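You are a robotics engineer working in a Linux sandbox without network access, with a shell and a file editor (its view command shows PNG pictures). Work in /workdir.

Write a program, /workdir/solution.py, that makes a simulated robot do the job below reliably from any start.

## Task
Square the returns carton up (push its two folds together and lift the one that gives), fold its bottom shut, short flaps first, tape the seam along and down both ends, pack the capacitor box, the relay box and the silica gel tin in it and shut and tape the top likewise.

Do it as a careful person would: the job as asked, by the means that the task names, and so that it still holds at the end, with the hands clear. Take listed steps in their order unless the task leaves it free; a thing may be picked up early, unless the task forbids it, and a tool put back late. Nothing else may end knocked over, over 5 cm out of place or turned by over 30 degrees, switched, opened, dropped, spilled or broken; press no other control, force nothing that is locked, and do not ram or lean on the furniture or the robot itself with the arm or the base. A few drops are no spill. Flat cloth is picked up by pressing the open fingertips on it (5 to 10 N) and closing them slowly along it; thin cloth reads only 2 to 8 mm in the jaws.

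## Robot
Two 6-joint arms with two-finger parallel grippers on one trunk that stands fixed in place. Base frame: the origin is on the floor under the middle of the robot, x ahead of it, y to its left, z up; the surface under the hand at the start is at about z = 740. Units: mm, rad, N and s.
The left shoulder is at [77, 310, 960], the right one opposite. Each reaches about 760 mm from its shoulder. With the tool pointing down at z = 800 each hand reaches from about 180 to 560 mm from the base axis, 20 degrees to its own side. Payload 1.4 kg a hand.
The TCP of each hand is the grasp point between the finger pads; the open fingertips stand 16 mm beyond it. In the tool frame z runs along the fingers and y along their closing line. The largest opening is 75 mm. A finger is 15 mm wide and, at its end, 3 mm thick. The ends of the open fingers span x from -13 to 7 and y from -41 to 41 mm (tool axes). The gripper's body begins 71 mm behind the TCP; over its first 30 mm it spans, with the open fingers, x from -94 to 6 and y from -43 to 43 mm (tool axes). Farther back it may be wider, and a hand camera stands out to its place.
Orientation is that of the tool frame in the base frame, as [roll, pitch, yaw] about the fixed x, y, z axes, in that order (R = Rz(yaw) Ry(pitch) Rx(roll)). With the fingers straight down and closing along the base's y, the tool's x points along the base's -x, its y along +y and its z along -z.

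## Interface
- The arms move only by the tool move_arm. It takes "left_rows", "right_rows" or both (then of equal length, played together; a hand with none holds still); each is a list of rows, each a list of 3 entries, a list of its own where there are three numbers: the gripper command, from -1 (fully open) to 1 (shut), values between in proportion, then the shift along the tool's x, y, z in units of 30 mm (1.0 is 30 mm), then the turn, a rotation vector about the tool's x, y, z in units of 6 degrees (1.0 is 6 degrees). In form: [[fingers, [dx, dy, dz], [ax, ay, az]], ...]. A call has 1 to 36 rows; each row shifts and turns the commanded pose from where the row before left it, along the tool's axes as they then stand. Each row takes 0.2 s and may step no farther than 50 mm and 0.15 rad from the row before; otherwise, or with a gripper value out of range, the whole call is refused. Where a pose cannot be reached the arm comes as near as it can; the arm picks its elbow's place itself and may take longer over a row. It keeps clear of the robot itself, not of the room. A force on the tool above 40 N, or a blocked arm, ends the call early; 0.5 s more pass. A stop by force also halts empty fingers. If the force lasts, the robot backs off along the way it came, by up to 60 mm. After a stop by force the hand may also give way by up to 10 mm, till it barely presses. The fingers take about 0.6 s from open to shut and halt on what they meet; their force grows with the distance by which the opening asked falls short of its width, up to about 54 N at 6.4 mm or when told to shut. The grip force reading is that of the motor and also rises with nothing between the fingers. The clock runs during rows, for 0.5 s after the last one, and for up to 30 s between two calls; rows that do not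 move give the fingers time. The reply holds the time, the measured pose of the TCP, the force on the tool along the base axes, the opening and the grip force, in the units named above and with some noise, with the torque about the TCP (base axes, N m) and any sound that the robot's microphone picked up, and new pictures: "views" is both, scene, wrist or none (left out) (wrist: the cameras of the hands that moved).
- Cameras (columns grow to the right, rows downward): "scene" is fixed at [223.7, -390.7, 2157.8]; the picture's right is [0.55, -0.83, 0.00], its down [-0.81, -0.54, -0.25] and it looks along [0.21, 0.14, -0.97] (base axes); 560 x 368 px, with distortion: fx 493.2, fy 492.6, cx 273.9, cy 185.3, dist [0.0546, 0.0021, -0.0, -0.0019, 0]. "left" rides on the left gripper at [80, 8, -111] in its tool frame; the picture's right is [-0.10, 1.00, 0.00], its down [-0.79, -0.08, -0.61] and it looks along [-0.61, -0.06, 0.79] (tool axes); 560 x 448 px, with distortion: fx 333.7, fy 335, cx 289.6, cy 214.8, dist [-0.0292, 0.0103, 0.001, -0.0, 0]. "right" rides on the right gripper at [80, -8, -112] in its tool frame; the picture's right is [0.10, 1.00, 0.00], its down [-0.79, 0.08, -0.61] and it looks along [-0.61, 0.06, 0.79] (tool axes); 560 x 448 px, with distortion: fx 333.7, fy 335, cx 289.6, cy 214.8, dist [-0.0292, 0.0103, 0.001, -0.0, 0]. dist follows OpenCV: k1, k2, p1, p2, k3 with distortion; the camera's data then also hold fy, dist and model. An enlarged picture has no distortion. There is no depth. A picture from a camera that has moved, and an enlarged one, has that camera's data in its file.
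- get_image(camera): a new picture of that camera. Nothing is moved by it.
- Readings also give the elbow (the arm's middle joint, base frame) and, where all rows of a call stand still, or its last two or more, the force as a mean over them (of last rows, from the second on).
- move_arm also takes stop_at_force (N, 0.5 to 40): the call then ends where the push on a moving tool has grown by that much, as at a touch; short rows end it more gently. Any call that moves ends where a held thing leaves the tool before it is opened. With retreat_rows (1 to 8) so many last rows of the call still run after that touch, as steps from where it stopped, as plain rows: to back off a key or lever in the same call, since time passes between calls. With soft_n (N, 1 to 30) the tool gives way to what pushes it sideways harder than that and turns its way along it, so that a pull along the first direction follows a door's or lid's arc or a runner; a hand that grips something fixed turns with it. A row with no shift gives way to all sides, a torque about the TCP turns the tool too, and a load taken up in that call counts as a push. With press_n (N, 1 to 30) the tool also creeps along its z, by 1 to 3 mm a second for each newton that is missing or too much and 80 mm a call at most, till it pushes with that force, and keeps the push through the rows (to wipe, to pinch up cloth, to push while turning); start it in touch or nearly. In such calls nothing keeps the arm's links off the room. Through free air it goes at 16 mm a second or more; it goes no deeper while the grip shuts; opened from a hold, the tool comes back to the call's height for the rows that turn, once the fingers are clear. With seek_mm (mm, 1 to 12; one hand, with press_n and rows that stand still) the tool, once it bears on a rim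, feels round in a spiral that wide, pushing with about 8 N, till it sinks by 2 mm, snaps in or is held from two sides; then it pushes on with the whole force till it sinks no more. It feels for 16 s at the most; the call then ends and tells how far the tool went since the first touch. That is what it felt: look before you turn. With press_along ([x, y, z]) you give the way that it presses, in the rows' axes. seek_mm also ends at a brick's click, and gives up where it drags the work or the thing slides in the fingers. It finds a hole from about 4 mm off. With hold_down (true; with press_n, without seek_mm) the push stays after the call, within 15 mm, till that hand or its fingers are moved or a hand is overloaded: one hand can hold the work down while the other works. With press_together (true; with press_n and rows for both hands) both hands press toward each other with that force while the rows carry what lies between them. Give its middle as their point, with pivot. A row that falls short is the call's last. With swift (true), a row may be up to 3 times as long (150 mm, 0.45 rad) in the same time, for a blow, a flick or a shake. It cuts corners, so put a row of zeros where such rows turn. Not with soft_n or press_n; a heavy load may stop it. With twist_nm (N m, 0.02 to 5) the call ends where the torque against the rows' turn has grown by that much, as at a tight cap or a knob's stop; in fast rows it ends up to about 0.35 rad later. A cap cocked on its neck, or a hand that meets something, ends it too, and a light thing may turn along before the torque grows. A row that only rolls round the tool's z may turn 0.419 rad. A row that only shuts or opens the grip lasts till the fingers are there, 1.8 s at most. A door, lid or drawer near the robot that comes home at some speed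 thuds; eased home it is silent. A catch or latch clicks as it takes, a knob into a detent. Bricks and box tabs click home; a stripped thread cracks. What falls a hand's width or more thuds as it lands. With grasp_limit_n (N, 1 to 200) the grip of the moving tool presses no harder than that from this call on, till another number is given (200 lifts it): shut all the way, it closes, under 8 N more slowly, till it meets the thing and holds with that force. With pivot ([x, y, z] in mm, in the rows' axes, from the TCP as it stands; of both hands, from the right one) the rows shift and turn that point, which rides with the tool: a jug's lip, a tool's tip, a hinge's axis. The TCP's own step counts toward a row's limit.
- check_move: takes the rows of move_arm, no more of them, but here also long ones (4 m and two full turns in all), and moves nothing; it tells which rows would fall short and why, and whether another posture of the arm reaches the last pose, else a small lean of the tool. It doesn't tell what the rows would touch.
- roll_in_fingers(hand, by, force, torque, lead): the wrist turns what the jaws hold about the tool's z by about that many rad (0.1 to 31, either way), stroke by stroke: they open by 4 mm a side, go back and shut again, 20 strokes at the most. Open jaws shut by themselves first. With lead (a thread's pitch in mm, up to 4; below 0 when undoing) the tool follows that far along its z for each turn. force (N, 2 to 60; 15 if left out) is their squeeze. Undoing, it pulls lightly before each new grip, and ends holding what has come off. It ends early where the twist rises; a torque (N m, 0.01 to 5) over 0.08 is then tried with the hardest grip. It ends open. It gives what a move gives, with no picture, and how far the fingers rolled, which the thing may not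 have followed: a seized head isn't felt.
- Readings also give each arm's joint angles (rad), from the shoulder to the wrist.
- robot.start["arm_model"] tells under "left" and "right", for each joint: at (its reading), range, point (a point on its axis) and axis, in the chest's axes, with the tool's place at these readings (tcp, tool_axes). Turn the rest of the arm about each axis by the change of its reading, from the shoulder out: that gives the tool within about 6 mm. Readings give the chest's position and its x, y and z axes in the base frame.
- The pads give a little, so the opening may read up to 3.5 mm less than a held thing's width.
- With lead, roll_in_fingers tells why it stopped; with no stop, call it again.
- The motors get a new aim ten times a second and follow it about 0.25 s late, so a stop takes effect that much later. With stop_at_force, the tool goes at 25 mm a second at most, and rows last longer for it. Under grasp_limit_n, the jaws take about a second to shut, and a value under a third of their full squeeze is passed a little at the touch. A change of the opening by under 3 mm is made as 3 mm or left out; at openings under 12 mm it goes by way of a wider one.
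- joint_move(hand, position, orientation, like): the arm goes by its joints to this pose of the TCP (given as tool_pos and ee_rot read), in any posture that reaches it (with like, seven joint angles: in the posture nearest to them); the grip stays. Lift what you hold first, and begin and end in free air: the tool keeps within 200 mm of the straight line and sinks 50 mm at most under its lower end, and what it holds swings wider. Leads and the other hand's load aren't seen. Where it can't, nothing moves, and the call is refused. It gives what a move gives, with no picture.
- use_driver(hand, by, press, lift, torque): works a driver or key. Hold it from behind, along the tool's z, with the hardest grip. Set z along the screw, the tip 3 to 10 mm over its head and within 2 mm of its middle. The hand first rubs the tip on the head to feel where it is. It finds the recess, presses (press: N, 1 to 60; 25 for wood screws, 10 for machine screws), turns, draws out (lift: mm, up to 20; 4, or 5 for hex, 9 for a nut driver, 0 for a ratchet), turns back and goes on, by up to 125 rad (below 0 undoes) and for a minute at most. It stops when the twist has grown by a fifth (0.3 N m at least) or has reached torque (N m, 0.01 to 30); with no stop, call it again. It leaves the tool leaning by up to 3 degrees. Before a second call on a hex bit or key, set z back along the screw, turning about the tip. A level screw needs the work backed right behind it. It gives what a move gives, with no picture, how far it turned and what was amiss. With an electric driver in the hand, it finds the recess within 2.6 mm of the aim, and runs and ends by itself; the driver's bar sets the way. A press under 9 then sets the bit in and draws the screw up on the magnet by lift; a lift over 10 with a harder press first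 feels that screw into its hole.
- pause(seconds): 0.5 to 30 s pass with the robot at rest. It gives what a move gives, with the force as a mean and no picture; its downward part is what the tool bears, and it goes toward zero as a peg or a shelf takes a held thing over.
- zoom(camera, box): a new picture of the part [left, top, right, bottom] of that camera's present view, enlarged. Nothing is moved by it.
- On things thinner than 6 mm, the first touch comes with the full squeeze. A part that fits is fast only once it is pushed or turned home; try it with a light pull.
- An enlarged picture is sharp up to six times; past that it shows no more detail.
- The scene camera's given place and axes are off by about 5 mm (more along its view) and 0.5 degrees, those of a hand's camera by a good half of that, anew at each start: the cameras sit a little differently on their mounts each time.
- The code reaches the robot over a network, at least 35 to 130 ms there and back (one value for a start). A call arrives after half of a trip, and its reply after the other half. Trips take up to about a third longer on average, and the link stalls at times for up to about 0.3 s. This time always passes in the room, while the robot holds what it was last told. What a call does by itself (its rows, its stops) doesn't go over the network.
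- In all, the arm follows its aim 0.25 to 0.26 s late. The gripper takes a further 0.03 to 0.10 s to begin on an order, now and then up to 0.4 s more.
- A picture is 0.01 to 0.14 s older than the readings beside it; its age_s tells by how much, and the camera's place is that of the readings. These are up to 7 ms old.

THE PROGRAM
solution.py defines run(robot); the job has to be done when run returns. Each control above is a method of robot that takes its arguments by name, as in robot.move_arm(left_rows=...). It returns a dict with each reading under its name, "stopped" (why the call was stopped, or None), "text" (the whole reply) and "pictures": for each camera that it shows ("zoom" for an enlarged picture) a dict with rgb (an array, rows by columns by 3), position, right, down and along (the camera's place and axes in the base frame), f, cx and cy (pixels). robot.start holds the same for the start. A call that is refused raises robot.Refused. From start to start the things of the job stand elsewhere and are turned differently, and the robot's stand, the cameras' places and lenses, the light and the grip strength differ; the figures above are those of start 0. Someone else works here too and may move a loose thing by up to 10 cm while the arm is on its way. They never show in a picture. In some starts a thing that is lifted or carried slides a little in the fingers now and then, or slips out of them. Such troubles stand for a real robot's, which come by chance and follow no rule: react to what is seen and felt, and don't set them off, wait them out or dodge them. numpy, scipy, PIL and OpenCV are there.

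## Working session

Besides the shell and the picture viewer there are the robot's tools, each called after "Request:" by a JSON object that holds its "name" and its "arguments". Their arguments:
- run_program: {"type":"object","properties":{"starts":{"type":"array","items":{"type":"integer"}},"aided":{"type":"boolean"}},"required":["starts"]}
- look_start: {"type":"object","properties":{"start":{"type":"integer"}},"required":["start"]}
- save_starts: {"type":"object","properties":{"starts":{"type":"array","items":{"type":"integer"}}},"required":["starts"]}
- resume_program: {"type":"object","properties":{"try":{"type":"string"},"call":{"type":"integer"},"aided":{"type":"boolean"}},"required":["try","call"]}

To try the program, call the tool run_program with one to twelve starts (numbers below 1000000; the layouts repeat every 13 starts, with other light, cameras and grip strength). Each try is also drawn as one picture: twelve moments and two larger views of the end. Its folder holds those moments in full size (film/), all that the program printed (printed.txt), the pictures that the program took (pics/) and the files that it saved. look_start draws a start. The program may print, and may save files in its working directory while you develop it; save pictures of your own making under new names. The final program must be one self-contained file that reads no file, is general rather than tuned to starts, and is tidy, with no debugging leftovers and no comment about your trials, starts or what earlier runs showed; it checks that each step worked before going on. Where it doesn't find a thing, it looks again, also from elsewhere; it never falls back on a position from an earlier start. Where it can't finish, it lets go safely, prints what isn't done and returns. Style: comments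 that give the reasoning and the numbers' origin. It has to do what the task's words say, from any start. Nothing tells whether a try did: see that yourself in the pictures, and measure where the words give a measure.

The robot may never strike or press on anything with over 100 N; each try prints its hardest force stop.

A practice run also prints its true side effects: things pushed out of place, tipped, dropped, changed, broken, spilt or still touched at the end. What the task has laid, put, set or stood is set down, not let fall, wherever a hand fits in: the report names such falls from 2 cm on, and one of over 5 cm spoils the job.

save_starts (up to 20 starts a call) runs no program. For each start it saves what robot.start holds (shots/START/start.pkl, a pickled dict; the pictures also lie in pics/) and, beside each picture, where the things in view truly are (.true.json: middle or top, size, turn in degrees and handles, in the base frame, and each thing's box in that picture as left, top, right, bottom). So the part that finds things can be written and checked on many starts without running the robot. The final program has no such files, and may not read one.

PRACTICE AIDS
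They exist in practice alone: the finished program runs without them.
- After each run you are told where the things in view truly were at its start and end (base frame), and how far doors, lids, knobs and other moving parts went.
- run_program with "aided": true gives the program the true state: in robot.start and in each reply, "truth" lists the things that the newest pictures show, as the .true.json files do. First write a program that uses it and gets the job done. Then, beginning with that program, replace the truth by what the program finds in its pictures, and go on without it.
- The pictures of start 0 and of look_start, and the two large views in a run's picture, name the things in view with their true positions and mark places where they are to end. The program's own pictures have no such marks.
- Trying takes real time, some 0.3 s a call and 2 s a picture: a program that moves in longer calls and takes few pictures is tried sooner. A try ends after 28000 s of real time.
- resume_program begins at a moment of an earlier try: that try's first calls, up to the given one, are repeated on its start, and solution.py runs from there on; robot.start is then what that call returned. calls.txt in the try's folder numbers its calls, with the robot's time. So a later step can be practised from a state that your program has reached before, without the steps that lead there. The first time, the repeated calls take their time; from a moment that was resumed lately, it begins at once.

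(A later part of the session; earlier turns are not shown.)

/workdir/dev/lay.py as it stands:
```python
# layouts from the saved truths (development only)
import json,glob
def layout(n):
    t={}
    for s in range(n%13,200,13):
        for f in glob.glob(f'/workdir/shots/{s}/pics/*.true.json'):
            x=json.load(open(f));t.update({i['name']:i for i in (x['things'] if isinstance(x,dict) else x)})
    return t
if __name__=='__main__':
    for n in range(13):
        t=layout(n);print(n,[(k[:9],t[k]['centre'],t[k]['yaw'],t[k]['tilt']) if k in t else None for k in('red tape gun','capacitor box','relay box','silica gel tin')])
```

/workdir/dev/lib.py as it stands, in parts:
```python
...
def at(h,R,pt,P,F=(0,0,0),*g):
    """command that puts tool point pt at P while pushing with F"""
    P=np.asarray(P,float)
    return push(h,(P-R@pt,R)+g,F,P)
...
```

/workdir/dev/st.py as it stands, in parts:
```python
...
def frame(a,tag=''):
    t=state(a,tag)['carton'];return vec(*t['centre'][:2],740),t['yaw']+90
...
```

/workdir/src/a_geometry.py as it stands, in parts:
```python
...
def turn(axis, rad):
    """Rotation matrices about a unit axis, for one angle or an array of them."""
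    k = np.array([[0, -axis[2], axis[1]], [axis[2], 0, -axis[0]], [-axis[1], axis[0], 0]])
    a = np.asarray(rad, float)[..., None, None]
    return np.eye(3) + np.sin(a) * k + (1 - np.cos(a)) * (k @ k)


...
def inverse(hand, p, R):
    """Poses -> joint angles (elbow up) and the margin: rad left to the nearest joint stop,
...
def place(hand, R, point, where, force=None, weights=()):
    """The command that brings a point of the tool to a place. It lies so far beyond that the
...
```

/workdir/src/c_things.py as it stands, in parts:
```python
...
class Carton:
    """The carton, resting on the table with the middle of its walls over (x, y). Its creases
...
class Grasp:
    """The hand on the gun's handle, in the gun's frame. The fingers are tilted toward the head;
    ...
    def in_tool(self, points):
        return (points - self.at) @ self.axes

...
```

View /tmp/a.png

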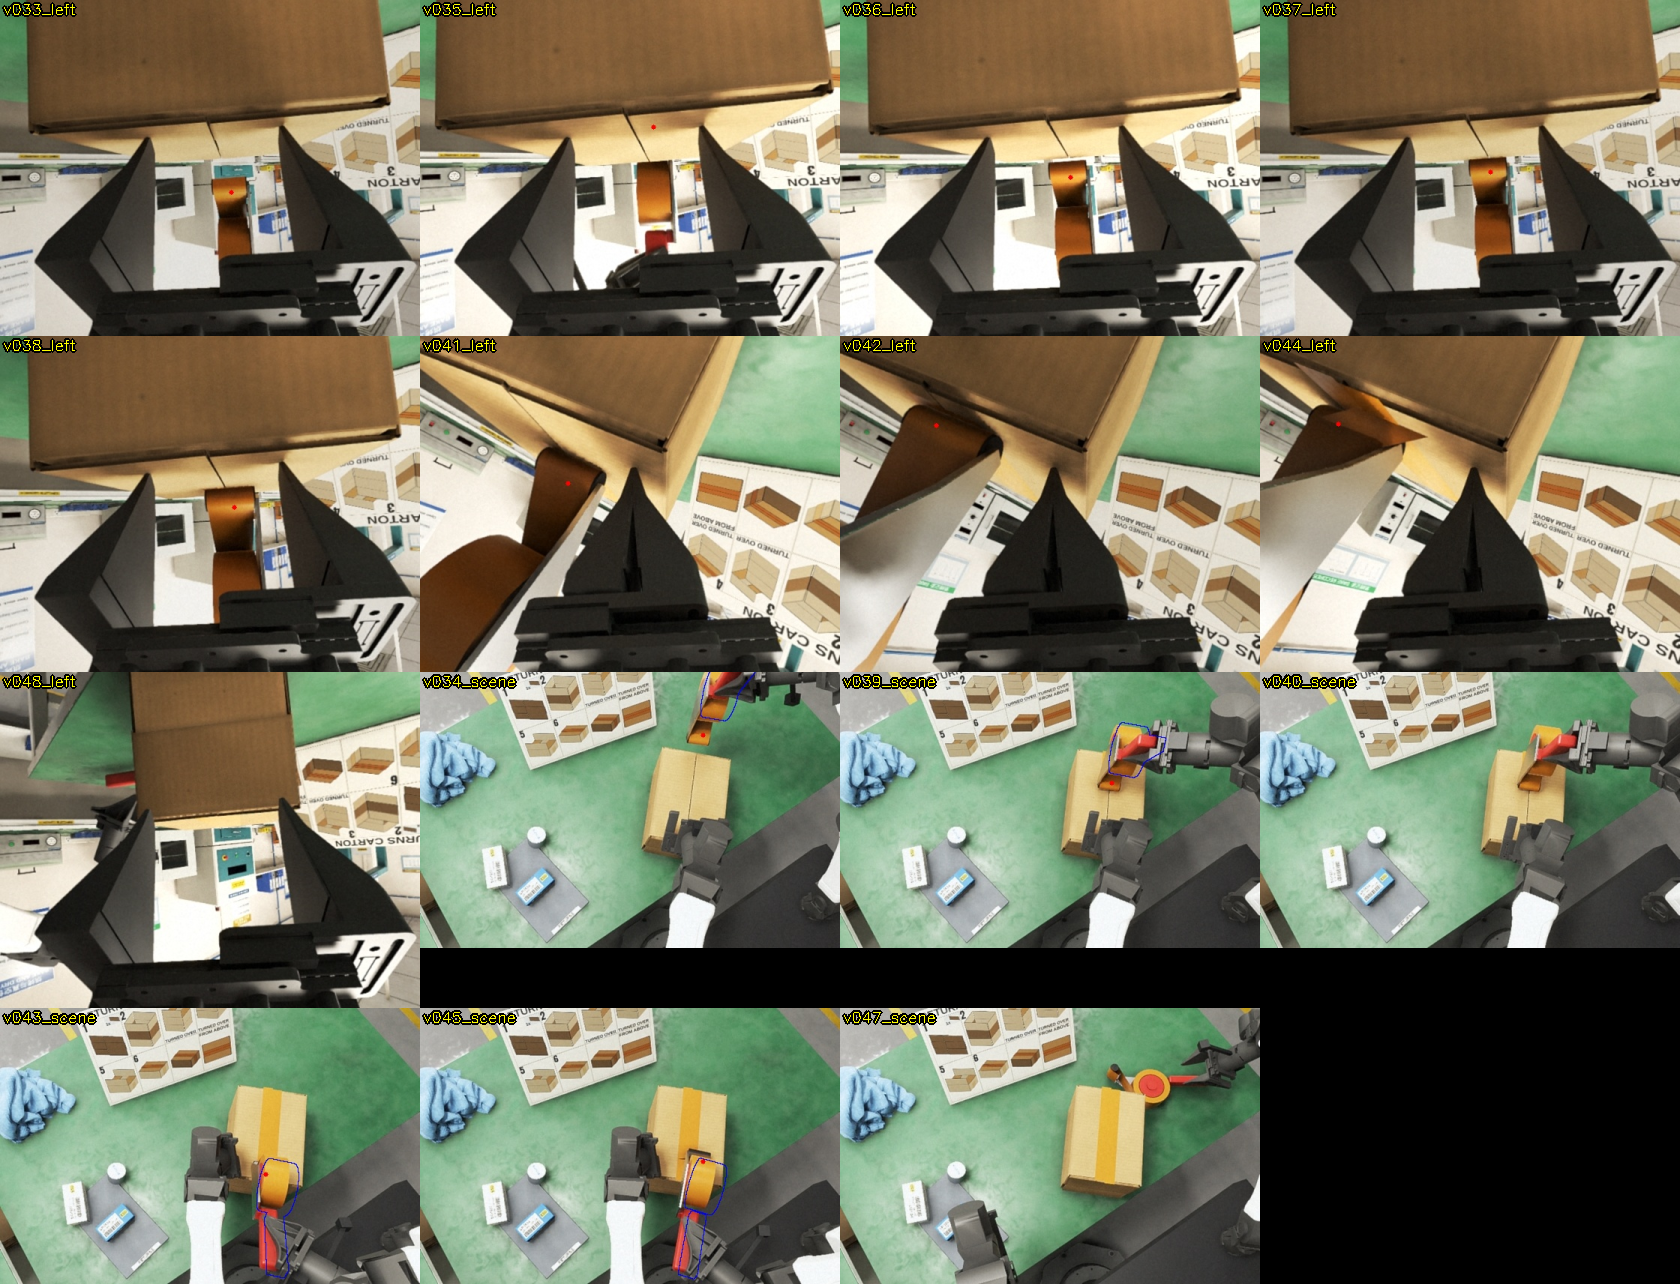

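```bash
cd /workdir; cat dev/tp.py; cat dev/gn.py; cat runs/061_start6/printed.txt | tail -20
```

```text
import sys;sys.path.insert(0,'/workdir/dev')
from dbg import *
from lay import layout
import time
GT={0:(473,-597,-4),1:(379,-546,-14),2:(518,-605,21),3:(492,-661,-10),4:(442,-699,9),6:(496,-468,-12),7:(361,-605,-8),9:(504,-667,16),10:(499,-525,-14),12:(537,-572,-4)}
ims=[]
def show(v,th):
    im=v.rgb[:,:,::-1].copy();m=v.drawn(th.outline());im[cv2.dilate(m,np.ones((3,3)))>m]=(255,0,0);ims.append(cv2.resize(im,(400,280)))
for d in sorted(glob.glob('/workdir/runs/051_*')):
    s=int(d.split('start')[1]);t=layout(s);L=lambda n:pickle.load(open(glob.glob(f'{d}/v*_{n}.pkl')[0],'rb'))[0]
    cast=colour_cast(View(L('full')));full=View(L('full'),cast);t0=time.time()
    k=t['returns carton'];T=vec(*(vec(*k['centre'])+turn(Z,k['yaw']*DEG)@X*85)[:2],k['yaw']+90)
    g=guess_flat(full);v=View(L('flat'),cast);f,m=fit_outline(v,colours(v)[1],g,dict(x=5,y=5,yaw=2));f=slot_side(v,f)
    o=f'{s} flat {vec(g.x,g.y,g.yaw)-T} {vec(f.x,f.y,f.yaw)-T} {m:.3f} {time.time()-t0:.1f}s'
    tb=Table(full,f);o+=f' edge {tb.edge} tall {[(np.round(b[0][:2]),np.round(b[1][:2])) for b in tb.tall]}\n     '
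    for v in full,View(L('gun'),cast),View(L('wgun')):
        r=find_gun(v)
        if r[0]:G,m=r;o+=f' | {vec(G.x,G.y,G.yaw)-GT[s%13]} {m:.2f}';v is full or show(v,G)
        else:o+=' | None'
    print(o)
ims+=[ims[0]*0]*(-len(ims)%4);cv2.imwrite('/tmp/a.png',np.vstack([np.hstack(ims[i:i+4]) for i in range(0,len(ims),4)])[:840])
from up import *
ROLLER=vec(138,-48,0)
GB=vec([-135,-17,0,22],[-100,-17,0,20],[29,0,0,62],[100,-15,0,30],[138,-44,0,27])
def gunR(t,psi):
    gx=-(np.cos(psi*DEG)*Z+np.sin(psi*DEG)*t);gy=-(np.cos(psi*DEG)*t-np.sin(psi*DEG)*Z);return np.c_[gx,gy,np.cross(gx,gy)]
def grasp(gx,lam,flip):
    z=vec(np.sin(lam*DEG),0,-np.cos(lam*DEG));y=-Y if flip else Y;return vec(gx,-17,0),np.c_[np.cross(y,z),y,z]
def gunbox(G,yaw):
    M=turn(Z,yaw*DEG);return [box(G+M@vec(60,0,0),(190,125,58),M),box(G+M@vec(-90,-17,0),(130,24,40),M)]
def carry(a,g):a.load['right']=np.c_[(GB[:,:3]-g[0])@g[1],GB[:,3]]
def roofpose(U,z,uu=-95,f=0,lean=62):
    return tip('left',down(U.yaw-90,lean),U.P(uu,0,z),-f*Z) if f else tip('left',down(U.yaw-90,lean),U.P(uu,0,z))
def roof(a,U,hz=187):
    a.travel({'left':roofpose(U,hz+85)},U.boxes((47,88,47,88)),{'left':-1})
    a.move({'left':roofpose(U,hz+45)},{'left':roofpose(U,hz+20,f=6)},{'left':roofpose(U,hz+6,f=16)},step=6,settle=2);one(a,'roof',['left']);state(a)
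def fetch(a,W,G=vec(496,-468,769),yaw=-12,y2=55):
    h='right';g=grasp(-55,0,0)
    def at(G,yaw,dz=0):M=turn(Z,yaw*DEG);return G+M@g[0]+dz*Z,M@g[1]
    a.travel({h:at(G,yaw,70)},W+gunbox(G,yaw),{h:-.6})
    a.move({h:at(G,yaw,-2)},step=15);a.fingers({h:1},4,grasp_limit_n=200);one(a,'grip',[h])
    a.move({h:at(G,yaw,20)},*[{h:at(G,y,20)} for y in np.linspace(yaw,y2,6)],{h:at(G,y2,0)},step=10)
    a.fingers({h:-.6});a.move({h:at(G,y2,70)})
    t=truth(a).get('red tape gun');print(t)
    G=vec(*t['centre']) if t and not MOCK else G+vec(1,8,0)
    g=grasp(-60,0,1)
    a.travel({h:at(G,y2,70)},W+gunbox(G,y2))
    a.move({h:at(G,y2,-4)},step=15);a.fingers({h:1},4);one(a,'grip',[h])
    a.move({h:at(G,y2,50)},step=8);carry(a,g);state(a,gun=True)
    return g
def gunpose(g,U,uu,z,psi,F=0*X,vv=0):
    R=gunR(-U.u,psi)@g[1];pt=(ROLLER-g[0])@g[1]
    return place('right',R,pt,U.P(uu,vv,z),F)
def roller(a,g):return a.point('right',(ROLLER-g[0])@g[1])
def trueroller(a,U):
    t=truth(a).get('red tape gun');return t and {k:t[k] for k in t if k not in('name','size','box')}
class Roll:
    def __init__(s,a,U,g):s.a,s.U,s.g=a,U,g;s.off=np.zeros(3)
    def loc(s):d=roller(s.a,s.g)-s.U.O;return np.array([d@s.U.u,d@s.U.v,d[2]])
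    def go(s,pts,tag,step=6,**k):
        a,U=s.a,s.U
        ok=a.move(*[{'right':gunpose(s.g,U,uu+s.off[0],z+s.off[2],psi,-fu*U.u-fz*Z,s.off[1])} for uu,z,psi,fu,fz in pts],step=step,settle=2,**k)
        one(a,tag);print('    roller',s.loc());return state(a)
    def fix(s,uu,z,psi):
        s.go([(uu,z,psi,0,0)],'free');s.off+=vec(uu,0,z)-s.loc();s.go([(uu,z,psi,0,0)],'fixed')
def gunpose(g,U,uu,z,psi,F=0*X,vv=0):
    R=gunR(-U.u,psi)@g[1];pt=(ROLLER-g[0])@g[1];w=U.P(uu,vv,z);p=w-R@pt
    q=inverse('right',p,R)[0];pts,ax=forward('right',q)[2:]
    L=[(w,F),(p+R@((vec(15,-8,0)-g[0])@g[1]),4*Z),(p+R@vec(-44,0,-70),4*Z)]
    tq=sum(np.array([np.cross(a,(x-o)/1000)@f for a,o in zip(ax,pts)]) for x,f in L)
    return forward('right',q+tq/STIFFNESS)[:2]
```

```bash
cd /workdir; python3 - <<'E'
import cv2,glob,numpy as np
fs=['runs/061_start6/v032_right.jpg','runs/061_start6/v031_right.jpg']+sorted(glob.glob('runs/051_start6/v0[67]*.png'))
ims=[cv2.resize(cv2.imread(f),(840,640),interpolation=cv2.INTER_CUBIC) for f in fs]
cv2.imwrite('/tmp/a.png',np.vstack([np.hstack(ims[:2]),np.hstack(ims[2:])]))
E
ls pics | head -40; grep -l "" runs/*/out.txt | xargs grep -al "rip" | head -20
```

```text
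runs/017_start6/out.txt
runs/042_start6/out.txt
runs/044_start6/out.txt
runs/046_start6/out.txt
runs/047_start6/out.txt
runs/048_start6/out.txt
runs/049_start6/out.txt
runs/053_start17/out.txt
runs/056_start25/out.txt
runs/056_start6/out.txt
runs/059_start16/out.txt
runs/059_start25/out.txt
runs/059_start6/out.txt
runs/060_start6/out.txt
runs/061_start6/out.txt
```

View /tmp/a.png

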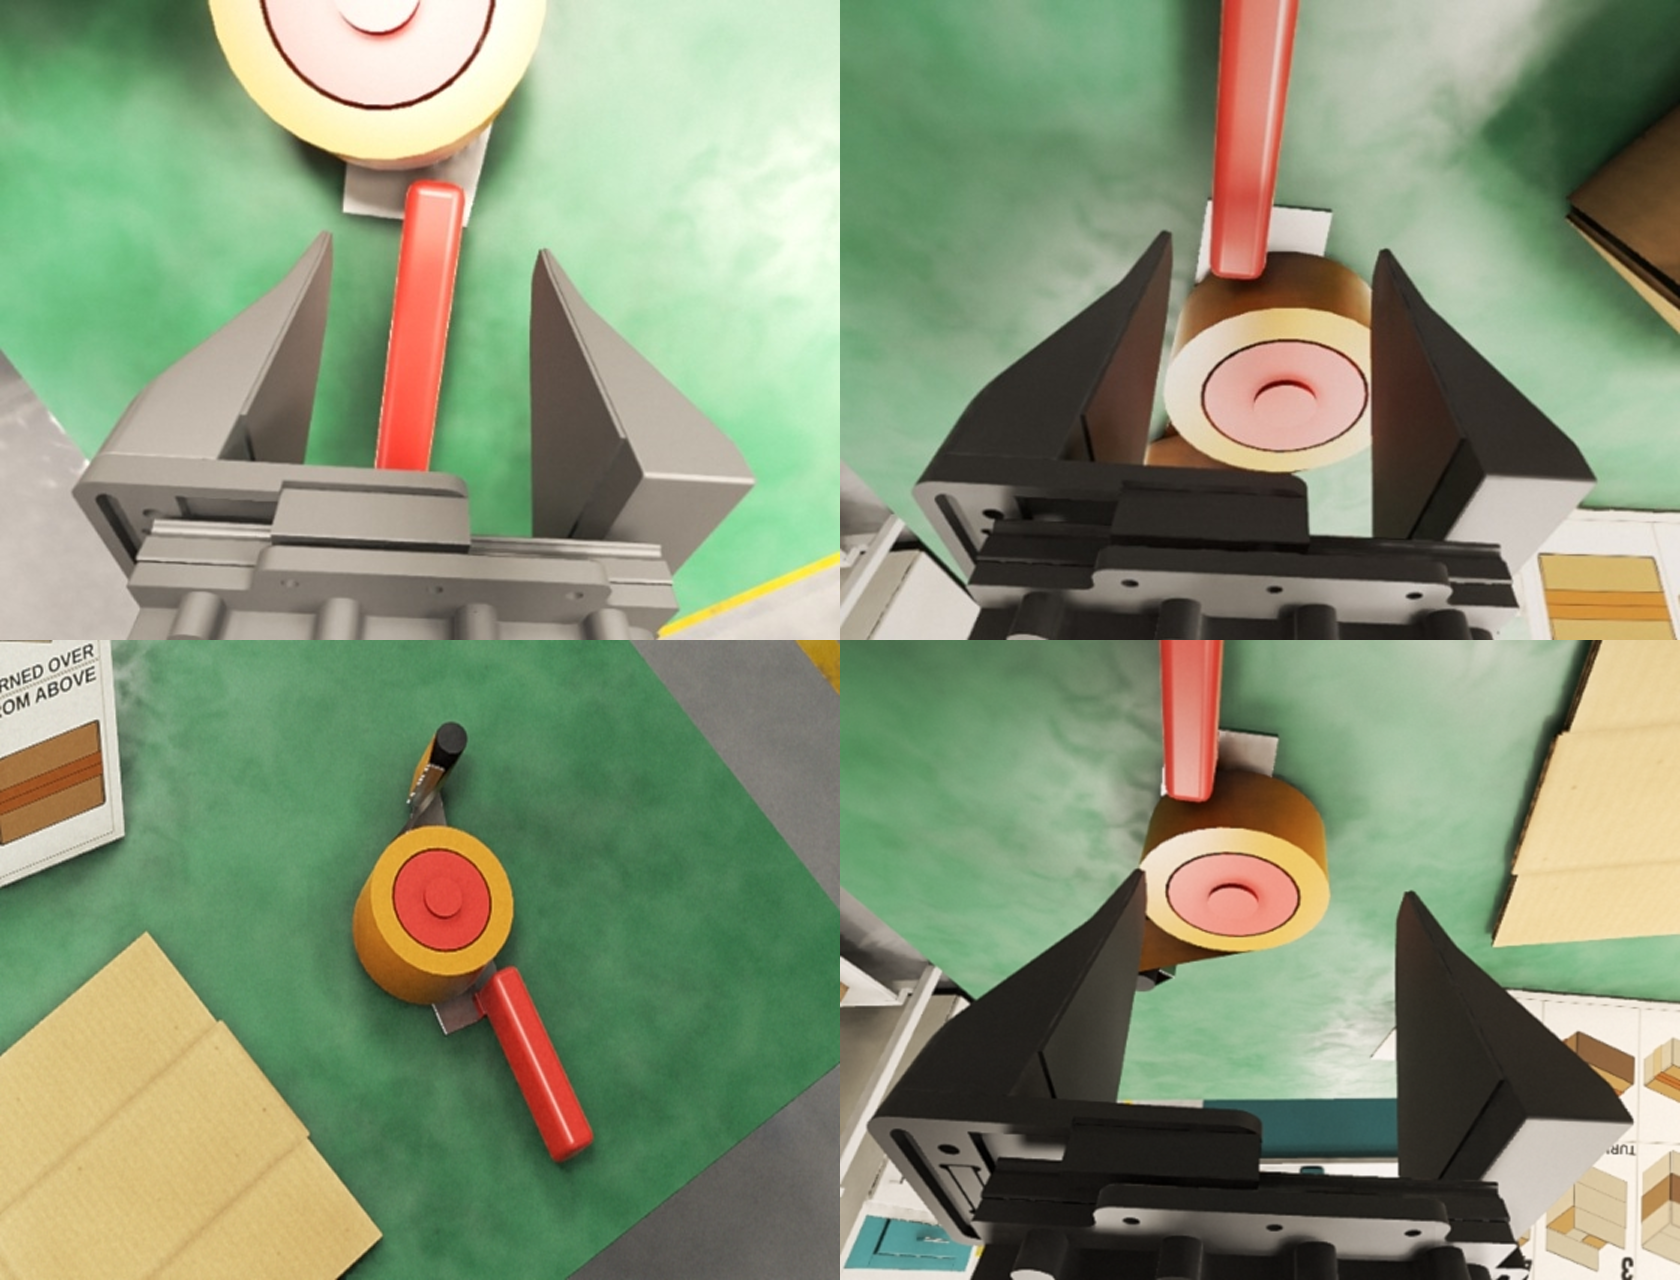

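```bash
cd /workdir; for r in 044 046 047 048 049; do echo "## $r"; grep -aE -B1 -A2 "heard|sound" runs/${r}_start6/out.txt | cut -c1-170 | head -40; done; cat runs/047_start6/solution.py
```

```text
## 044
   S  KBF=82 ton=[ 365 -154  877] y-85 t90 FBF=90 LBF=90 LW=89 RBF=90
   | heard: rip
up2 t=346 | l [460 -56 936] e=[ 17 -21  35] F=[-1  1 14] | r [ 484 -272 1131] e=[ -1 -10 -23] F=[ 0 -4 -6] w=21.8
    roller [129.    3.8 187.9]
   S  KBF=81 ton=[ 365 -153  878] y-85 t90 FBF=90 LBF=90 LW=89 RBF=90
   | heard: rip
up3 t=348 | l [461 -56 935] e=[ 18 -21  35] F=[ 1  1 14] | r [ 484 -265 1166] e=[ -1   1 -21] F=[ 1 -1 -5] w=21.8
    roller [124.5   4.6 222.3]
--
   S  KBF=86 ton=[ 365 -154  876] y-85 t90 FBF=90 LBF=90 LW=89 RBF=90
   | heard: rip
press t=353 | l [455 -56 933] e=[ 13 -21  33] F=[ 1  0 14] | r [ 483 -245 1153] e=[1 2 9] F=[-1  0  0] w=21.8
    roller [101.5  12.7 209.5]
   S  KBF=90 ton=[ 365 -154  876] y-85 t90 FBF=90 LBF=90 LW=89 RBF=90
   | heard: rip
top t=356 | l [455 -56 933] e=[ 13 -21  33] F=[ 0 -1 14] | r [ 479 -202 1152] e=[ 1  0 14] F=[-1 -1  2] w=21.8
    roller [ 59.1  12.7 208.7]
   S  KBF=90 ton=[ 365 -154  876] y-85 t90 FBF=90 LBF=90 LW=89 RBF=90
   | heard: rip, rip
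top t=359 | l [455 -56 933] e=[ 12 -21  33] F=[ 0  0 14] | r [ 474 -152 1152] e=[ 1  0 13] F=[-1 -2  3] w=21.8
    roller [  7.7  11.2 208.2]
## 046
   S  KBF=90 ton=[ 365 -154  876] y-85 t90 FBF=90 LBF=90 LW=89
   | heard: rip
wall145 t=389 | l [470 315 842] e=[ 0 -1  1] F=[ 0 -1  0] | r [ 444  143 1024] e=[-2  0  1] F=[1 0 2] w=21.8
    roller [-106.8   -1.5  197.1]
--
   S  KBF=90 ton=[ 365 -154  876] y-85 t90 FBF=90 LBF=90 LW=89
   | heard: rip
cut50 t=393 | l [470 315 842] e=[ 0 -1  1] F=[0 0 0] | r [ 447  117 1038] e=[-2 -1  6] F=[0 2 5] w=21.8
    roller [-90.   -1.1 194.8]
   S  KBF=90 ton=[ 365 -154  876] y-85 t90 FBF=90 LBF=90 LW=89 RBF=90
   | heard: rip
cut40 t=396 | l [470 315 842] e=[ 0 -1  1] F=[0 0 1] | r [ 449   88 1066] e=[-2 -2 12] F=[-1  2  9] w=21.8
    roller [-81.4   1.6 192.9]
--
   S  KBF=90 ton=[ 366 -154  876] y-85 t90 FBF=90 LBF=90 LW=89 RBF=90
   | heard: rip
away t=401 | l [470 315 842] e=[ 0 -1  1] F=[-1  0  0] | r [ 447  107 1101] e=[-2 -7 10] F=[-1 -2  8] w=22.6
    roller [-142.9    3.2  190.5]
## 047
   S left off KBF=90 ton=[ 365 -154  876] y-85 t90 FBF=90 LBF=90 LW=89
   | heard: rip, rip
top t=376 | l [469 315 842] e=[-1 -2  1] F=[-1 -2  0] | r [ 448  111 1086] e=[-2 -1  0] F=[0 0 1] w=21.8
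    roller [-118.3    3.6  198.5]
--
   S  KBF=90 ton=[ 367 -175  876] y-85 t90 FBF=90 LBF=90 LW=89 RBF=90
   | heard: snap
away t=408 | l [469 315 842] e=[-1 -2  1] F=[0 0 1] | r [ 447  113 1224] e=[ -1   4 -10] F=[ 0 -3 -6] w=21.8
    roller [-223.     3.8  284.3]
## 048
   S  KBF=90 ton=[ 365 -154  876] y-85 t90 FBF=90 LBF=90 LW=89 RBF=90
   | heard: snap, rip
mid t=386 | l [469 315 841] e=[-1 -1  1] F=[1 0 0] | r [ 457  -83 1152] e=[-2  1  1] F=[1 2 1] w=21.8
    roller [-64.5  -2.4 208.5]
   S  KBF=90 ton=[ 366 -154  876] y-85 t90 FBF=90 LBF=90 LW=89 RBF=90
   | heard: rip
mid t=388 | l [469 315 841] e=[-1 -1  1] F=[0 0 0] | r [ 456  -69 1152] e=[-1 -1  0] F=[-2 -1  0] w=21.8
    roller [-76.7  -1.1 208.3]
--
   S  KBF=90 ton=[ 365 -153  876] y-85 t90 FBF=90 FTF=2 LBF=90 LW=89 RBF=90
   | heard: snap
up t=415 | l [469 315 841] e=[-1 -1  1] F=[0 0 0] | r [ 464 -185 1249] e=[ -2   0 -20] F=[-1  0 -5] w=21.8
    roller [-62.3  -7.8 332.1]
## 049
   S left off KBF=90 ton=[ 365 -154  876] y-85 t90 FBF=90 LBF=90 LW=89
   | heard: rip, rip
top t=370 | l [470 315 842] e=[-1 -1  1] F=[-1 -1  0] | r [ 456  -50 1142] e=[-1  0  1] F=[-1 -2  1] w=21.8
    roller [-46.3  -0.3 204.6]
   S  KBF=90 ton=[ 365 -154  876] y-85 t90 FBF=90 LBF=90 LW=89
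   | heard: rip, rip, rip, rip
top t=377 | l [470 315 842] e=[ 0 -1  1] F=[-1 -1  1] | r [ 438  108 1084] e=[ 1 -2 -2] F=[ 0 -2  0] w=21.8
    roller [-115.8   -7.3  198. ]
--
   S  KBF=90 ton=[ 370 -221  876] y-82 t90 FBF=90 LBF=90 LW=89 RBF=90
   | heard: snap
away t=396 | l [470 315 842] e=[ 0 -1  1] F=[ 0 -1  0] | r [ 434  149 1070] e=[ 0  3 -7] F=[ 0 -1 -5] w=21.8
    roller [-195.2   -6.1  154.8]
import sys; sys.path.insert(0,'/workdir/dev')
from gn import *
def run(robot):
    quiet()
    a=resumed(robot,'044_start6');U=Up(a,mock=(451,-148,-85))
    g=grasp(-60,0,1);carry(a,g);r=Roll(a,U,g);r.off[1]=4;go=r.go
    a.move({'left':roofpose(U,250,-160)},step=10);state(a,'left off')
    a.travel({'left':(vec(470,330,850),down(-90,45))},U.boxes((90,90,90,90))+[box((550,260,765),(250,250,60))])
    go([(-40,201,25,0,6),(-80,201,45,0,6),(-110,201,55,0,6)],'top');look(a,U.P(-80,0,180),250)
    go([(-130,201,60,0,3),(-155,201,60,0,0)],'edge');look(a,U.P(-100,0,180),250)
    go([(-165,175,62,0,0)],'out');wrist(a,'left')
    for uu,z in((-150,172),(-140,172),(-135,160),(-130,145),(-125,130)):
        go([(uu,z,62,0,0)],f'wall{z}')
    wrist(a,'left');look(a,U.P(-80,0,180),300)
    for p in(50,40,30):
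        go([(-125,130,p,0,0)],f'cut{p}')
    wrist(a,'left')
    go([(-190,150,30,0,0)],'away');wrist(a,'left')
    go([(-220,280,20,0,0)],'away');wrist(a,'left')
```

```bash
cd /workdir; cat dev/up.py; cat runs/049_start6/solution.py; cat runs/050_start6/solution.py
```

```text
from dbg import *
from st import tip
class Up:
    """upright carton from the truth; end = which end is up"""
    def __init__(s,a,end='bottom',mock=(464,-45,-84)):
        t=truth(a);s.t=t
        if MOCK:s.O=vec(*mock[:2],740);s.yaw=mock[2]+90;s.th=90
        else:
            c=t['carton'];s.yaw=c['yaw']+90
            s.th=t['left wall']['now'] if 'left wall' in t else t['right wall']['now'] if 'right wall' in t else 180-t['back wall']['now']
        s.u=turn(Z,s.yaw*DEG)@-Y;s.v=np.cross(Z,s.u)
        if not MOCK:s.O=vec(*c["centre"][:2],740)+87*(np.cos(s.th*DEG)*s.u+np.sin(s.th*DEG)*s.v)
    def P(s,a,b,c):return s.O+a*s.u+b*s.v+c*Z
    def boxes(s,flaps=(0,0,0,0),th=90):
        e=np.cos(th*DEG)*s.u+np.sin(th*DEG)*s.v
        return sleeve(s.O-83*e-2*s.v+136*Z,np.c_[s.u,-Z,s.v],th,flaps)
def cands(yaw,hds,leans=(10,20,30,40,50),sides=(0,),rolls=(0,)):
    return [down(yaw+hd,ln,sd,ro) for ro in rolls for ln in leans for sd in sides for hd in hds]
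def nice(R,yaw=0):
    z=R[:,2];return f'z={np.round(z,2)} x={np.round(R[:,0],2)}'
def short(U,h,al,r=62,off=4):
    s=-SIDE[h];return U.P(s*(118-r*np.sin(al*DEG)+off*np.cos(al*DEG)),0,183+r*np.cos(al*DEG)+off*np.sin(al*DEG))
class Abort(SystemExit):pass
def shorts(a,U,d=17,hold=0,top=125,lean=28):
    W=U.boxes((0,0,0,0),U.th);R={h:down(U.yaw-90*SIDE[h],lean) for h in HANDS};T=vec(-10,0,14)
    def at(h,al,off=3):
        n=-SIDE[h]*U.u*np.cos(al*DEG)+Z*np.sin(al*DEG)
        return place(h,turn(n,-SIDE[h]*8*np.clip(1-al/90,0,1)*DEG)@R[h],T,short(U,h,al,66,off)-SIDE[h]*d*U.v)
    a.travel({h:at(h,0,40) for h in HANDS},W,{h:-1 for h in HANDS})
    def go(als,step=6):
        ok=a.move(*[{h:at(h,al) for h in HANDS} for al in als],step=step);one(a,als[-1]);t=state(a)
        f=[t[n]['now'] for n in('left bottom flap','right bottom flap') if n in t]
        if not MOCK and(not ok or f and min(f)<als[-1]-35):look(a,U.P(0,0,180),400);raise Abort
    go([0]);go([8,15]);go([22,30]);go([40,50,60]);go([70,80,90]);look(a,U.P(0,0,180),400)
    go(range(95,top+1,10))
    return go
class At(Up):
    def __init__(s,x,y,yaw):s.O=vec(x,y,740);s.yaw=yaw;s.u=turn(Z,s.yaw*DEG)@-Y;s.v=np.cross(Z,s.u)
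def longp(U,s,al,uu=0,r=64,off=3):
    """s=-1 near flap, +1 far flap"""
    return U.P(uu,s*(85-r*np.sin(al*DEG)+off*np.cos(al*DEG)),187+r*np.cos(al*DEG)+off*np.sin(al*DEG))
def longs(a,U,end='bottom'):
    G=-.5;half=18.75*(1-G)
    R={'right':down(U.yaw+80,52),'left':down(U.yaw-62,50)};S={'right':1,'left':-1};uu={'right':12,'left':-20}
    T={'right':FINGERTIP+vec(0,-half,0),'left':FINGERTIP}
    def at(h,al,off=2,f=0):
        n=S[h]*U.v*np.cos(al*DEG)+Z*np.sin(al*DEG)
        return place(h,R[h],T[h],longp(U,S[h],al,uu[h],64,off),-f*n)
    a.travel({h:at(h,0,22) for h in HANDS},U.boxes((0,70,0,70)),{'left':1,'right':G})
    for l,r,f in((0,0,0),(8,8,3),(16,16,5),(28,28,6),(45,40,6),(70,45,6),(90,50,7),(90,70,7),(90,90,8)):
        ok=a.move({'left':at('left',l,2,f),'right':at('right',r,2,f)},step=6);one(a,(l,r));t=state(a)
        if not MOCK and(not ok or t[f'front {end} flap']['now']<l-30):look(a,U.P(0,0,180),400);raise Abort
    look(a,U.P(0,0,180),400)
    a.move({'left':a.shifted('left',30*Z-30*U.u)});one(a,'left off');state(a)
def pinchpose(U,s,al,lam=74,uu=103,r=64,back=0,dz=0,h='left',hz=187):
    f=-s*U.v*np.sin(al*DEG)+Z*np.cos(al*DEG);inb=SIDE[h]*U.u
    z=-f*np.cos(lam*DEG)+inb*np.sin(lam*DEG);x=-f*np.sin(lam*DEG)-inb*np.cos(lam*DEG)
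    return U.P(0,s*87,hz+dz)-inb*uu+f*r-back*z,np.c_[x,np.cross(z,x),z]
def takeflap(a,U,s,flaps):
    a.travel({'left':pinchpose(U,s,0,back=60)},U.boxes(flaps),{'left':-.3})
    a.move({'left':pinchpose(U,s,0)},step=12);a.fingers({'left':1},4,grasp_limit_n=30);one(a,'pinched',['left']);state(a)
    if not MOCK and not 1<a.width('left')<8:look(a,U.P(0,0,180),400);raise Abort
def bend(a,U,s,als,dz=-4):
    a.move(*[{'left':pinchpose(U,s,al,dz=dz)} for al in als],step=12);one(a,f'bend{als[-1]}');return state(a)
def letgo(a,U,s,al):
    a.fingers({'left':.45},3);a.move({'left':pinchpose(U,s,al,back=60)},step=15);state(a,'let go')
def ski(U,dz,vv=-38,out=0,hz=183):
    R=down(U.yaw+92,39,0,180);return U.P(out,vv,hz+dz)-R@vec(-53,0,-25),R
import sys; sys.path.insert(0,'/workdir/dev')
from gn import *
def run(robot):
    quiet()
    a=resumed(robot,'044_start6');U=Up(a,mock=(451,-148,-85))
    g=grasp(-60,0,1);carry(a,g);r=Roll(a,U,g);r.off[1]=-2;go=r.go
    a.move({'left':roofpose(U,250,-160)},step=10);state(a,'left off')
    a.travel({'left':(vec(470,330,850),down(-90,45))},U.boxes((90,90,90,90))+[box((550,260,765),(250,250,60))])
    go([(-40,201,25,0,6)],'top');r.off[1]=-8;go([(-80,201,45,0,6),(-110,201,55,0,6)],'top')
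    go([(-130,201,60,0,3),(-155,201,60,0,0)],'edge');look(a,U.P(-100,0,180),250)
    go([(-160,172,70,0,0)],'out')
    go([(-135,172,70,0,0)],'wall');go([(-120,155,70,0,0)],'wall');wrist(a,'left')
    go([(-95,140,70,0,0)],'fast',step=25);go([(-70,125,70,0,0)],'fast',step=25)
    wrist(a,'left');look(a,U.P(-80,0,180),300)
    go([(-190,150,40,0,0)],'away');wrist(a,'left')
    go([(-220,280,20,0,0)],'away');wrist(a,'left')cat: runs/050_start6/solution.py: No such file or directory
```

```bash
cd /workdir; cat runs/044_start6/solution.py; grep -av "^   | allow" runs/044_start6/out.txt | cut -c1-170 | head -70; echo; grep -a "" runs/047_start6/out.txt | cut -c1-170 | head -70; ls runs/044_start6 runs/047_start6 runs/049_start6 | tr '\n' ' '
```

```text
import sys; sys.path.insert(0,'/workdir/dev')
from gn import *
def run(robot):
    quiet()
    a=resumed(robot,'042_start6');U=Up(a,mock=(451,-148,-85))
    g=grasp(-60,0,1);carry(a,g);r=Roll(a,U,g);r.off[1]=6;go=r.go
    go([(160,135,10,0,0)],'free')
    go([(132,135,10,0,0)],'near')
    go([(132,135,10,4,0)],'4')
    go([(132,160,10,3,0)],'up')
    go([(132,190,10,3,0)],'up2')
    go([(132,205,10,2,0),(124,222,10,0,0)],'up3');look(a,U.P(100,0,180),250)
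    go([(105,222,10,0,0),(105,203,10,0,0)],'down')
    go([(105,203,10,0,8)],'press')
    go([(60,203,10,0,10)],'top');look(a,U.P(100,0,180),250)
    go([(10,203,10,0,10)],'top');look(a,U.P(80,0,180),300);wrist(a,'left')
free t=338 | l [459 -56 935] e=[ 17 -21  35] F=[ 0  1 13] | r [ 486 -300 1076] e=[ -4   2 -23] F=[-2  0 -4] w=21.8
    roller [157.2   3.2 133. ]
   S  KBF=82 ton=[ 365 -154  876] y-85 t90 FBF=90 LBF=90 LW=89 RBF=90
near t=340 | l [459 -56 935] e=[ 17 -21  35] F=[-1  0 13] | r [ 485 -274 1078] e=[ -2   0 -22] F=[-1 -1 -4] w=21.8
    roller [133.6   5.1 134.5]
   S  KBF=82 ton=[ 365 -154  876] y-85 t90 FBF=90 LBF=90 LW=89 RBF=90
4 t=342 | l [459 -56 935] e=[ 17 -21  35] F=[ 0  0 14] | r [ 485 -273 1078] e=[ -1 -16 -21] F=[ 1 -5 -6] w=21.8
    roller [130.3   4.9 134.6]
   S  KBF=82 ton=[ 365 -154  877] y-85 t90 FBF=90 LBF=90 LW=89 RBF=90
up t=344 | l [459 -56 935] e=[ 17 -21  35] F=[ 0  1 14] | r [ 484 -273 1101] e=[ -2 -12 -23] F=[ 1 -3 -5] w=21.8
    roller [130.8   3.  157.4]
   S  KBF=82 ton=[ 365 -154  877] y-85 t90 FBF=90 LBF=90 LW=89 RBF=90
   | heard: rip
up2 t=346 | l [460 -56 936] e=[ 17 -21  35] F=[-1  1 14] | r [ 484 -272 1131] e=[ -1 -10 -23] F=[ 0 -4 -6] w=21.8
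    roller [129.    3.8 187.9]
   S  KBF=81 ton=[ 365 -153  878] y-85 t90 FBF=90 LBF=90 LW=89 RBF=90
   | heard: rip
up3 t=348 | l [461 -56 935] e=[ 18 -21  35] F=[ 1  1 14] | r [ 484 -265 1166] e=[ -1   1 -21] F=[ 1 -1 -5] w=21.8
    roller [124.5   4.6 222.3]
   S  KBF=80 ton=[ 365 -154  876] y-85 t90 FBF=90 LBF=90 LW=89 RBF=90
down t=351 | l [457 -56 934] e=[ 15 -21  34] F=[ 0  0 13] | r [ 482 -245 1160] e=[-1  1 -8] F=[ 1 -1  0] w=21.8
    roller [102.5  14.3 216.2]
   S  KBF=86 ton=[ 365 -154  876] y-85 t90 FBF=90 LBF=90 LW=89 RBF=90
   | heard: rip
press t=353 | l [455 -56 933] e=[ 13 -21  33] F=[ 1  0 14] | r [ 483 -245 1153] e=[1 2 9] F=[-1  0  0] w=21.8
    roller [101.5  12.7 209.5]
   S  KBF=90 ton=[ 365 -154  876] y-85 t90 FBF=90 LBF=90 LW=89 RBF=90
   | heard: rip
top t=356 | l [455 -56 933] e=[ 13 -21  33] F=[ 0 -1 14] | r [ 479 -202 1152] e=[ 1  0 14] F=[-1 -1  2] w=21.8
    roller [ 59.1  12.7 208.7]
   S  KBF=90 ton=[ 365 -154  876] y-85 t90 FBF=90 LBF=90 LW=89 RBF=90
   | heard: rip, rip
top t=359 | l [455 -56 933] e=[ 12 -21  33] F=[ 0  0 14] | r [ 474 -152 1152] e=[ 1  0 13] F=[-1 -2  3] w=21.8
    roller [  7.7  11.2 208.2]
   S  KBF=90 ton=[ 365 -154  876] y-85 t90 FBF=90 LBF=90 LW=89 RBF=90

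   S left off KBF=90 ton=[ 365 -154  876] y-85 t90 FBF=90 LBF=90 LW=89
   | heard: rip, rip
top t=376 | l [469 315 842] e=[-1 -2  1] F=[-1 -2  0] | r [ 448  111 1086] e=[-2 -1  0] F=[0 0 1] w=21.8
    roller [-118.3    3.6  198.5]
   S  KBF=90 ton=[ 365 -154  876] y-85 t90 FBF=90 LBF=90 LW=89
edge t=380 | l [469 315 842] e=[-1 -2  1] F=[-1 -1  0] | r [ 443  167 1074] e=[-1  3 -8] F=[-1 -2 -4] w=21.8
    roller [-157.9    5.5  204.6]
   S  KBF=90 ton=[ 365 -154  876] y-85 t90 FBF=90 LBF=90 LW=89 RBF=90
out t=382 | l [469 315 842] e=[-1 -2  1] F=[-1 -1  0] | r [ 441  183 1042] e=[-2  4 -9] F=[ 0 -2 -4] w=21.8
    roller [-169.4    4.4  178. ]
   S  KBF=90 ton=[ 365 -154  876] y-85 t90 FBF=90 LBF=90 LW=89 RBF=90
wall172 t=384 | l [469 315 842] e=[-1 -2  1] F=[-1 -1  0] | r [ 443  168 1037] e=[ -2   4 -11] F=[ 2  4 -5] w=21.8
    roller [-154.3    4.6  173.4]
   S  KBF=90 ton=[ 365 -154  876] y-85 t90 FBF=90 LBF=90 LW=89 RBF=90
wall172 t=386 | l [469 315 842] e=[-1 -2  1] F=[-2  0  0] | r [ 444  158 1037] e=[ -1   3 -10] F=[ 1  2 -6] w=21.8
    roller [-143.7    4.8  174.3]
   S  KBF=90 ton=[ 365 -154  876] y-85 t90 FBF=90 LBF=90 LW=89 RBF=90
wall160 t=387 | l [469 315 842] e=[-1 -2  1] F=[-1 -1  1] | r [ 445  152 1026] e=[-1  3 -9] F=[-1 -1 -4] w=21.8
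    roller [-138.6    5.5  162.7]
   S  KBF=90 ton=[ 365 -155  876] y-85 t90 FBF=90 LBF=90 LW=89 RBF=90
wall145 t=389 | l [469 315 842] e=[-1 -2  1] F=[ 0 -1  0] | r [ 445  148 1013] e=[-1  3 -7] F=[-1 -1 -5] w=21.8
    roller [-134.4    6.2  149.1]
   S  KBF=90 ton=[ 366 -159  876] y-85 t90 FBF=90 LBF=90 LW=89 RBF=90
wall130 t=391 | l [469 315 842] e=[-1 -2  1] F=[ 0  0 -1] | r [445 143 998] e=[-2  3 -8] F=[ 0  0 -3] w=21.8
    roller [-129.5    5.8  133.9]
   S  KBF=90 ton=[ 366 -164  876] y-85 t90 FBF=90 LBF=90 LW=89 RBF=90
cut50 t=394 | l [469 315 842] e=[-1 -2  1] F=[-1  0  1] | r [ 448  115 1026] e=[ -1   4 -10] F=[ 0  1 -4] w=21.8
    roller [-130.     5.7  131.9]
   S  KBF=90 ton=[ 366 -167  876] y-85 t90 FBF=90 LBF=90 LW=89 RBF=90
cut40 t=396 | l [469 315 842] e=[-1 -2  1] F=[-1  0  0] | r [ 451   86 1048] e=[-1  4 -9] F=[ 0  0 -5] w=21.8
    roller [-131.5    6.3  132.4]
   S  KBF=90 ton=[ 366 -167  876] y-85 t90 FBF=90 LBF=90 LW=89 RBF=90
cut30 t=398 | l [469 315 842] e=[-1 -2  1] F=[ 0 -1  0] | r [ 453   55 1064] e=[-2  4 -9] F=[ 0  2 -5] w=21.8
    roller [-131.7    5.8  133.5]
   S  KBF=90 ton=[ 367 -175  876] y-85 t90 FBF=90 LBF=90 LW=89 RBF=90
away t=402 | l [469 315 842] e=[-1 -2  1] F=[0 0 0] | r [ 448  118 1085] e=[-1  3 -8] F=[-1 -2 -5] w=21.8
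    roller [-196.4    5.9  154. ]
   S  KBF=90 ton=[ 367 -175  876] y-85 t90 FBF=90 LBF=90 LW=89 RBF=90
   | heard: snap
away t=408 | l [469 315 842] e=[-1 -2  1] F=[0 0 1] | r [ 447  113 1224] e=[ -1   4 -10] F=[ 0 -3 -6] w=21.8
    roller [-223.     3.8  284.3]
   S  KBF=90 ton=[ 367 -175  876] y-85 t90 FBF=90 LBF=90 LW=89
runs/044_start6: calls.txt film film.png log.pkl out.txt pics printed.txt solution.py v01_s.pkl v01_s.png v02_s.pkl v02_s.png v03_s.pkl v03_s.png v04_w.pkl v04_w.png  runs/047_start6: calls.txt film film.png log.pkl out.txt pics printed.txt solution.py v01_s.pkl v01_s.png v02_s.pkl v02_s.png v03_w.pkl v03_w.png v04_w.pkl v04_w.png v05_s.pkl v05_s.png v06_w.pkl v06_w.png v07_w.pkl v07_w.png v08_w.pkl v08_w.png  runs/049_start6: calls.txt film film.png log.pkl out.txt pics printed.txt solution.py v01_s.pkl v01_s.png v02_w.pkl v02_w.png v03_w.pkl v03_w.png v04_s.pkl v04_s.png v05_w.pkl v05_w.png v06_w.pkl v06_w.png 
```

```bash
cd /workdir; grep -a "heard" -A1 runs/061_start6/out.txt | cut -c1-100 | tail -22; export OMP_NUM_THREADS=1 OPENBLAS_NUM_THREADS=1; cat > /tmp/r1.py <<'E'
import sys;sys.path.insert(0,'/workdir/dev')
from dbg import *
def margins(c,G,p0=-8,p1=55):
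    rp=G.in_tool(Gun.ROLLER);W=[(G.in_tool(vec(15,-8,0)),4),(vec(-44,0,-70),4)]
    S=[(170,-68,p0,0,0),(136,-68,p0,5,0),(136,0,p0,5,0),(124,12,p0+6,0,7),(60,12,10,0,8),(0,12,15,0,8),(-60,12,35,0,8),(-124,12,p1,0,8),(-160,0,p1,0,0),(-136,-68,p1,-5,0),(-235,-40,p1-10,0,0),(-225,60,p1-10,0,0)]
    o=[]
    for u,h,psi,push,press in S:
        R=c.frame@turn(Y,-psi*DEG)@np.c_[-Z,X,-Y]@G.axes
        p,R2=place('right',R,rp,c.at(u,0,c.top()+h),-push*c.u-press*Z,W)
        o.append(min(inverse('right',p,R2)[1],inverse('right',c.at(u,0,c.top()+h)-R@rp,R)[1]))
    return np.array(o)
for tilt in (10,25,35):
  G=Grasp(tilt,1)
  for under in (OPEN,SHUT):
    print('tilt',tilt,under)
    for yaw in (25,32,39,46):
        print(yaw,' | '.join(' '.join(f"{100*margins(Carton(x,y,yaw,flaps=SHUT,under=under),G).min():3.0f}/{margins(Carton(x,y,yaw,flaps=SHUT,under=under),G).argmin():<2d}" for x in (400,430,460)) for y in (-130,-170,-210,-250)))
E
python3 /tmp/r1.py
```

```text
  go:13 t=546 | r [ 548 -255 1144] e=[-4 -1  4] F=[-1 -1  3] w=21.8
--
   | heard: rip, rip
  go:13 t=551 | r [ 477 -182 1147] e=[ 4 -4  9] F=[ 2 -1  4] w=21.8
--
   | heard: rip, rip, rip
  go:13 t=568 | r [ 382  -91 1137] e=[ 4 -5 14] F=[1 0 4] w=21.8
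--
   | heard: rip, rip, rip
  go:13 t=574 | r [ 282    0 1084] e=[  2 -12   9] F=[ 0 -1  3] w=21.8
--
   | heard: rip
  go:13 t=578 | r [ 274   -1 1062] e=[-4  2 -6] F=[ 0  2 -4] w=21.8
--
   | heard: rip
  go:13 t=581 | r [ 278  -14 1031] e=[  0 -11  11] F=[0 1 5] w=21.8
--
   | heard: rip
  go:13 t=584 | r [ 222   58 1065] e=[-5 -1 -6] F=[ 0 -1 -4] w=21.8
--
   | heard: snap
  go:13 t=587 | r [ 221   59 1155] e=[-5  1 -6] F=[ 0 -1 -5] w=21.8
tilt 10 (0, 0, 0, 0)
25  24/11  23/11  22/11 |  32/9   39/11  38/11 |  34/9   42/10  49/10 |  35/10  43/1   47/2 
32  37/9   41/11  41/11 |  37/10  45/10  53/10 |  37/10  42/2   46/1  |  30/1   34/2   37/1 
39  42/10  50/10  46/2  |  40/2   42/2   41/2  |  30/1   34/2   34/2  |  22/1   25/1   26/2 
46  41/1   42/2   33/2  |  31/1   33/1   28/2  |  23/1   25/2   21/2  |  15/1   17/9   12/2 
tilt 10 (90, 90, 90, 90)
25  30/9   38/9   43/11 |  32/9   40/9   47/10 |  34/9   42/10  43/9  |  35/10  35/9   33/9 
32  37/9   45/10  50/9  |  37/10  42/9   41/9  |  36/9   33/9   31/9  |  28/9   24/9   22/9 
39  42/10  40/9   38/9  |  34/9   30/9   28/9  |  26/9   22/9   19/9  |  16/9   13/9   10/9 
46  31/9   28/9   26/9  |  23/9   19/9   17/9  |  16/9   11/9    8/9  |  -0/9   -0/9   -2/9 
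tilt 25 (0, 0, 0, 0)
25 -22/11 -19/11 -17/11 |  -6/11  -2/11  -1/11 |  10/11  13/11  15/11 |  18/9   25/9   19/2 
32  -2/11   1/11   3/11 |  12/11  16/11  18/11 |  20/9   24/2   15/2  |  21/9   15/2    6/2 
39  16/11  20/11  14/2  |  23/9   19/2    9/2  |  20/2   11/2    1/2  |  10/2    2/2   -7/2 
46  22/2   12/2    1/2  |  16/2    6/2   -5/2  |   7/2   -2/2  -12/2  |  -3/2  -12/2  -21/2 
tilt 25 (90, 90, 90, 90)
25   1/11   4/11   5/11 |  15/9   20/9   23/11 |  16/9   22/9   29/9  |  18/9   25/9   32/9 
32  18/9   24/9   27/11 |  19/9   26/9   33/9  |  20/9   27/9   35/9  |  21/9   30/9   31/2 
39  23/9   30/9   38/9  |  23/9   31/9   33/2  |  23/9   32/9   26/2  |  23/9   27/2   16/2 
46  28/9   36/9   25/2  |  27/9   31/2   19/2  |  26/9   22/2   11/0  |  22/2   12/0    1/0 
tilt 35 (0, 0, 0, 0)
25 -50/11 -47/11 -46/11 | -33/11 -31/11 -29/11 | -29/11 -15/11 -13/11 | -18/11   1/11  -1/2 
32 -30/11 -27/11 -24/11 | -23/11 -11/11  -9/11 | -10/11   4/11  -5/2  |   4/2   -4/2  -13/2 
39 -15/11  -7/11  -6/2  |   2/11  -1/2  -11/2  |   2/2   -8/2  -18/2  | -13/2  -16/2  -26/2 
46   3/2   -8/2  -19/2  |  -3/2  -13/2  -24/2  | -11/2  -20/2  -30/2  | -19/2  -28/2  -38/2 
tilt 35 (90, 90, 90, 90)
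25 -27/11 -25/11 -23/11 | -14/11  -7/11  -5/11 |   8/11  11/11  12/11 |  16/9   19/9   24/9 
32  -6/11  -3/11  -0/11 |  10/11  14/11  17/11 |  17/9   21/9   21/2  |  17/9   22/9   12/2 
39  14/11  19/11  19/2  |  18/9   23/9   14/2  |  18/9   18/2    7/2  |  19/9    9/2   -1/2 
46  21/9   18/2    6/2  |  21/9   12/2    1/2  |  16/2    5/2   -6/2  |   7/2   -4/2  -14/2 
```

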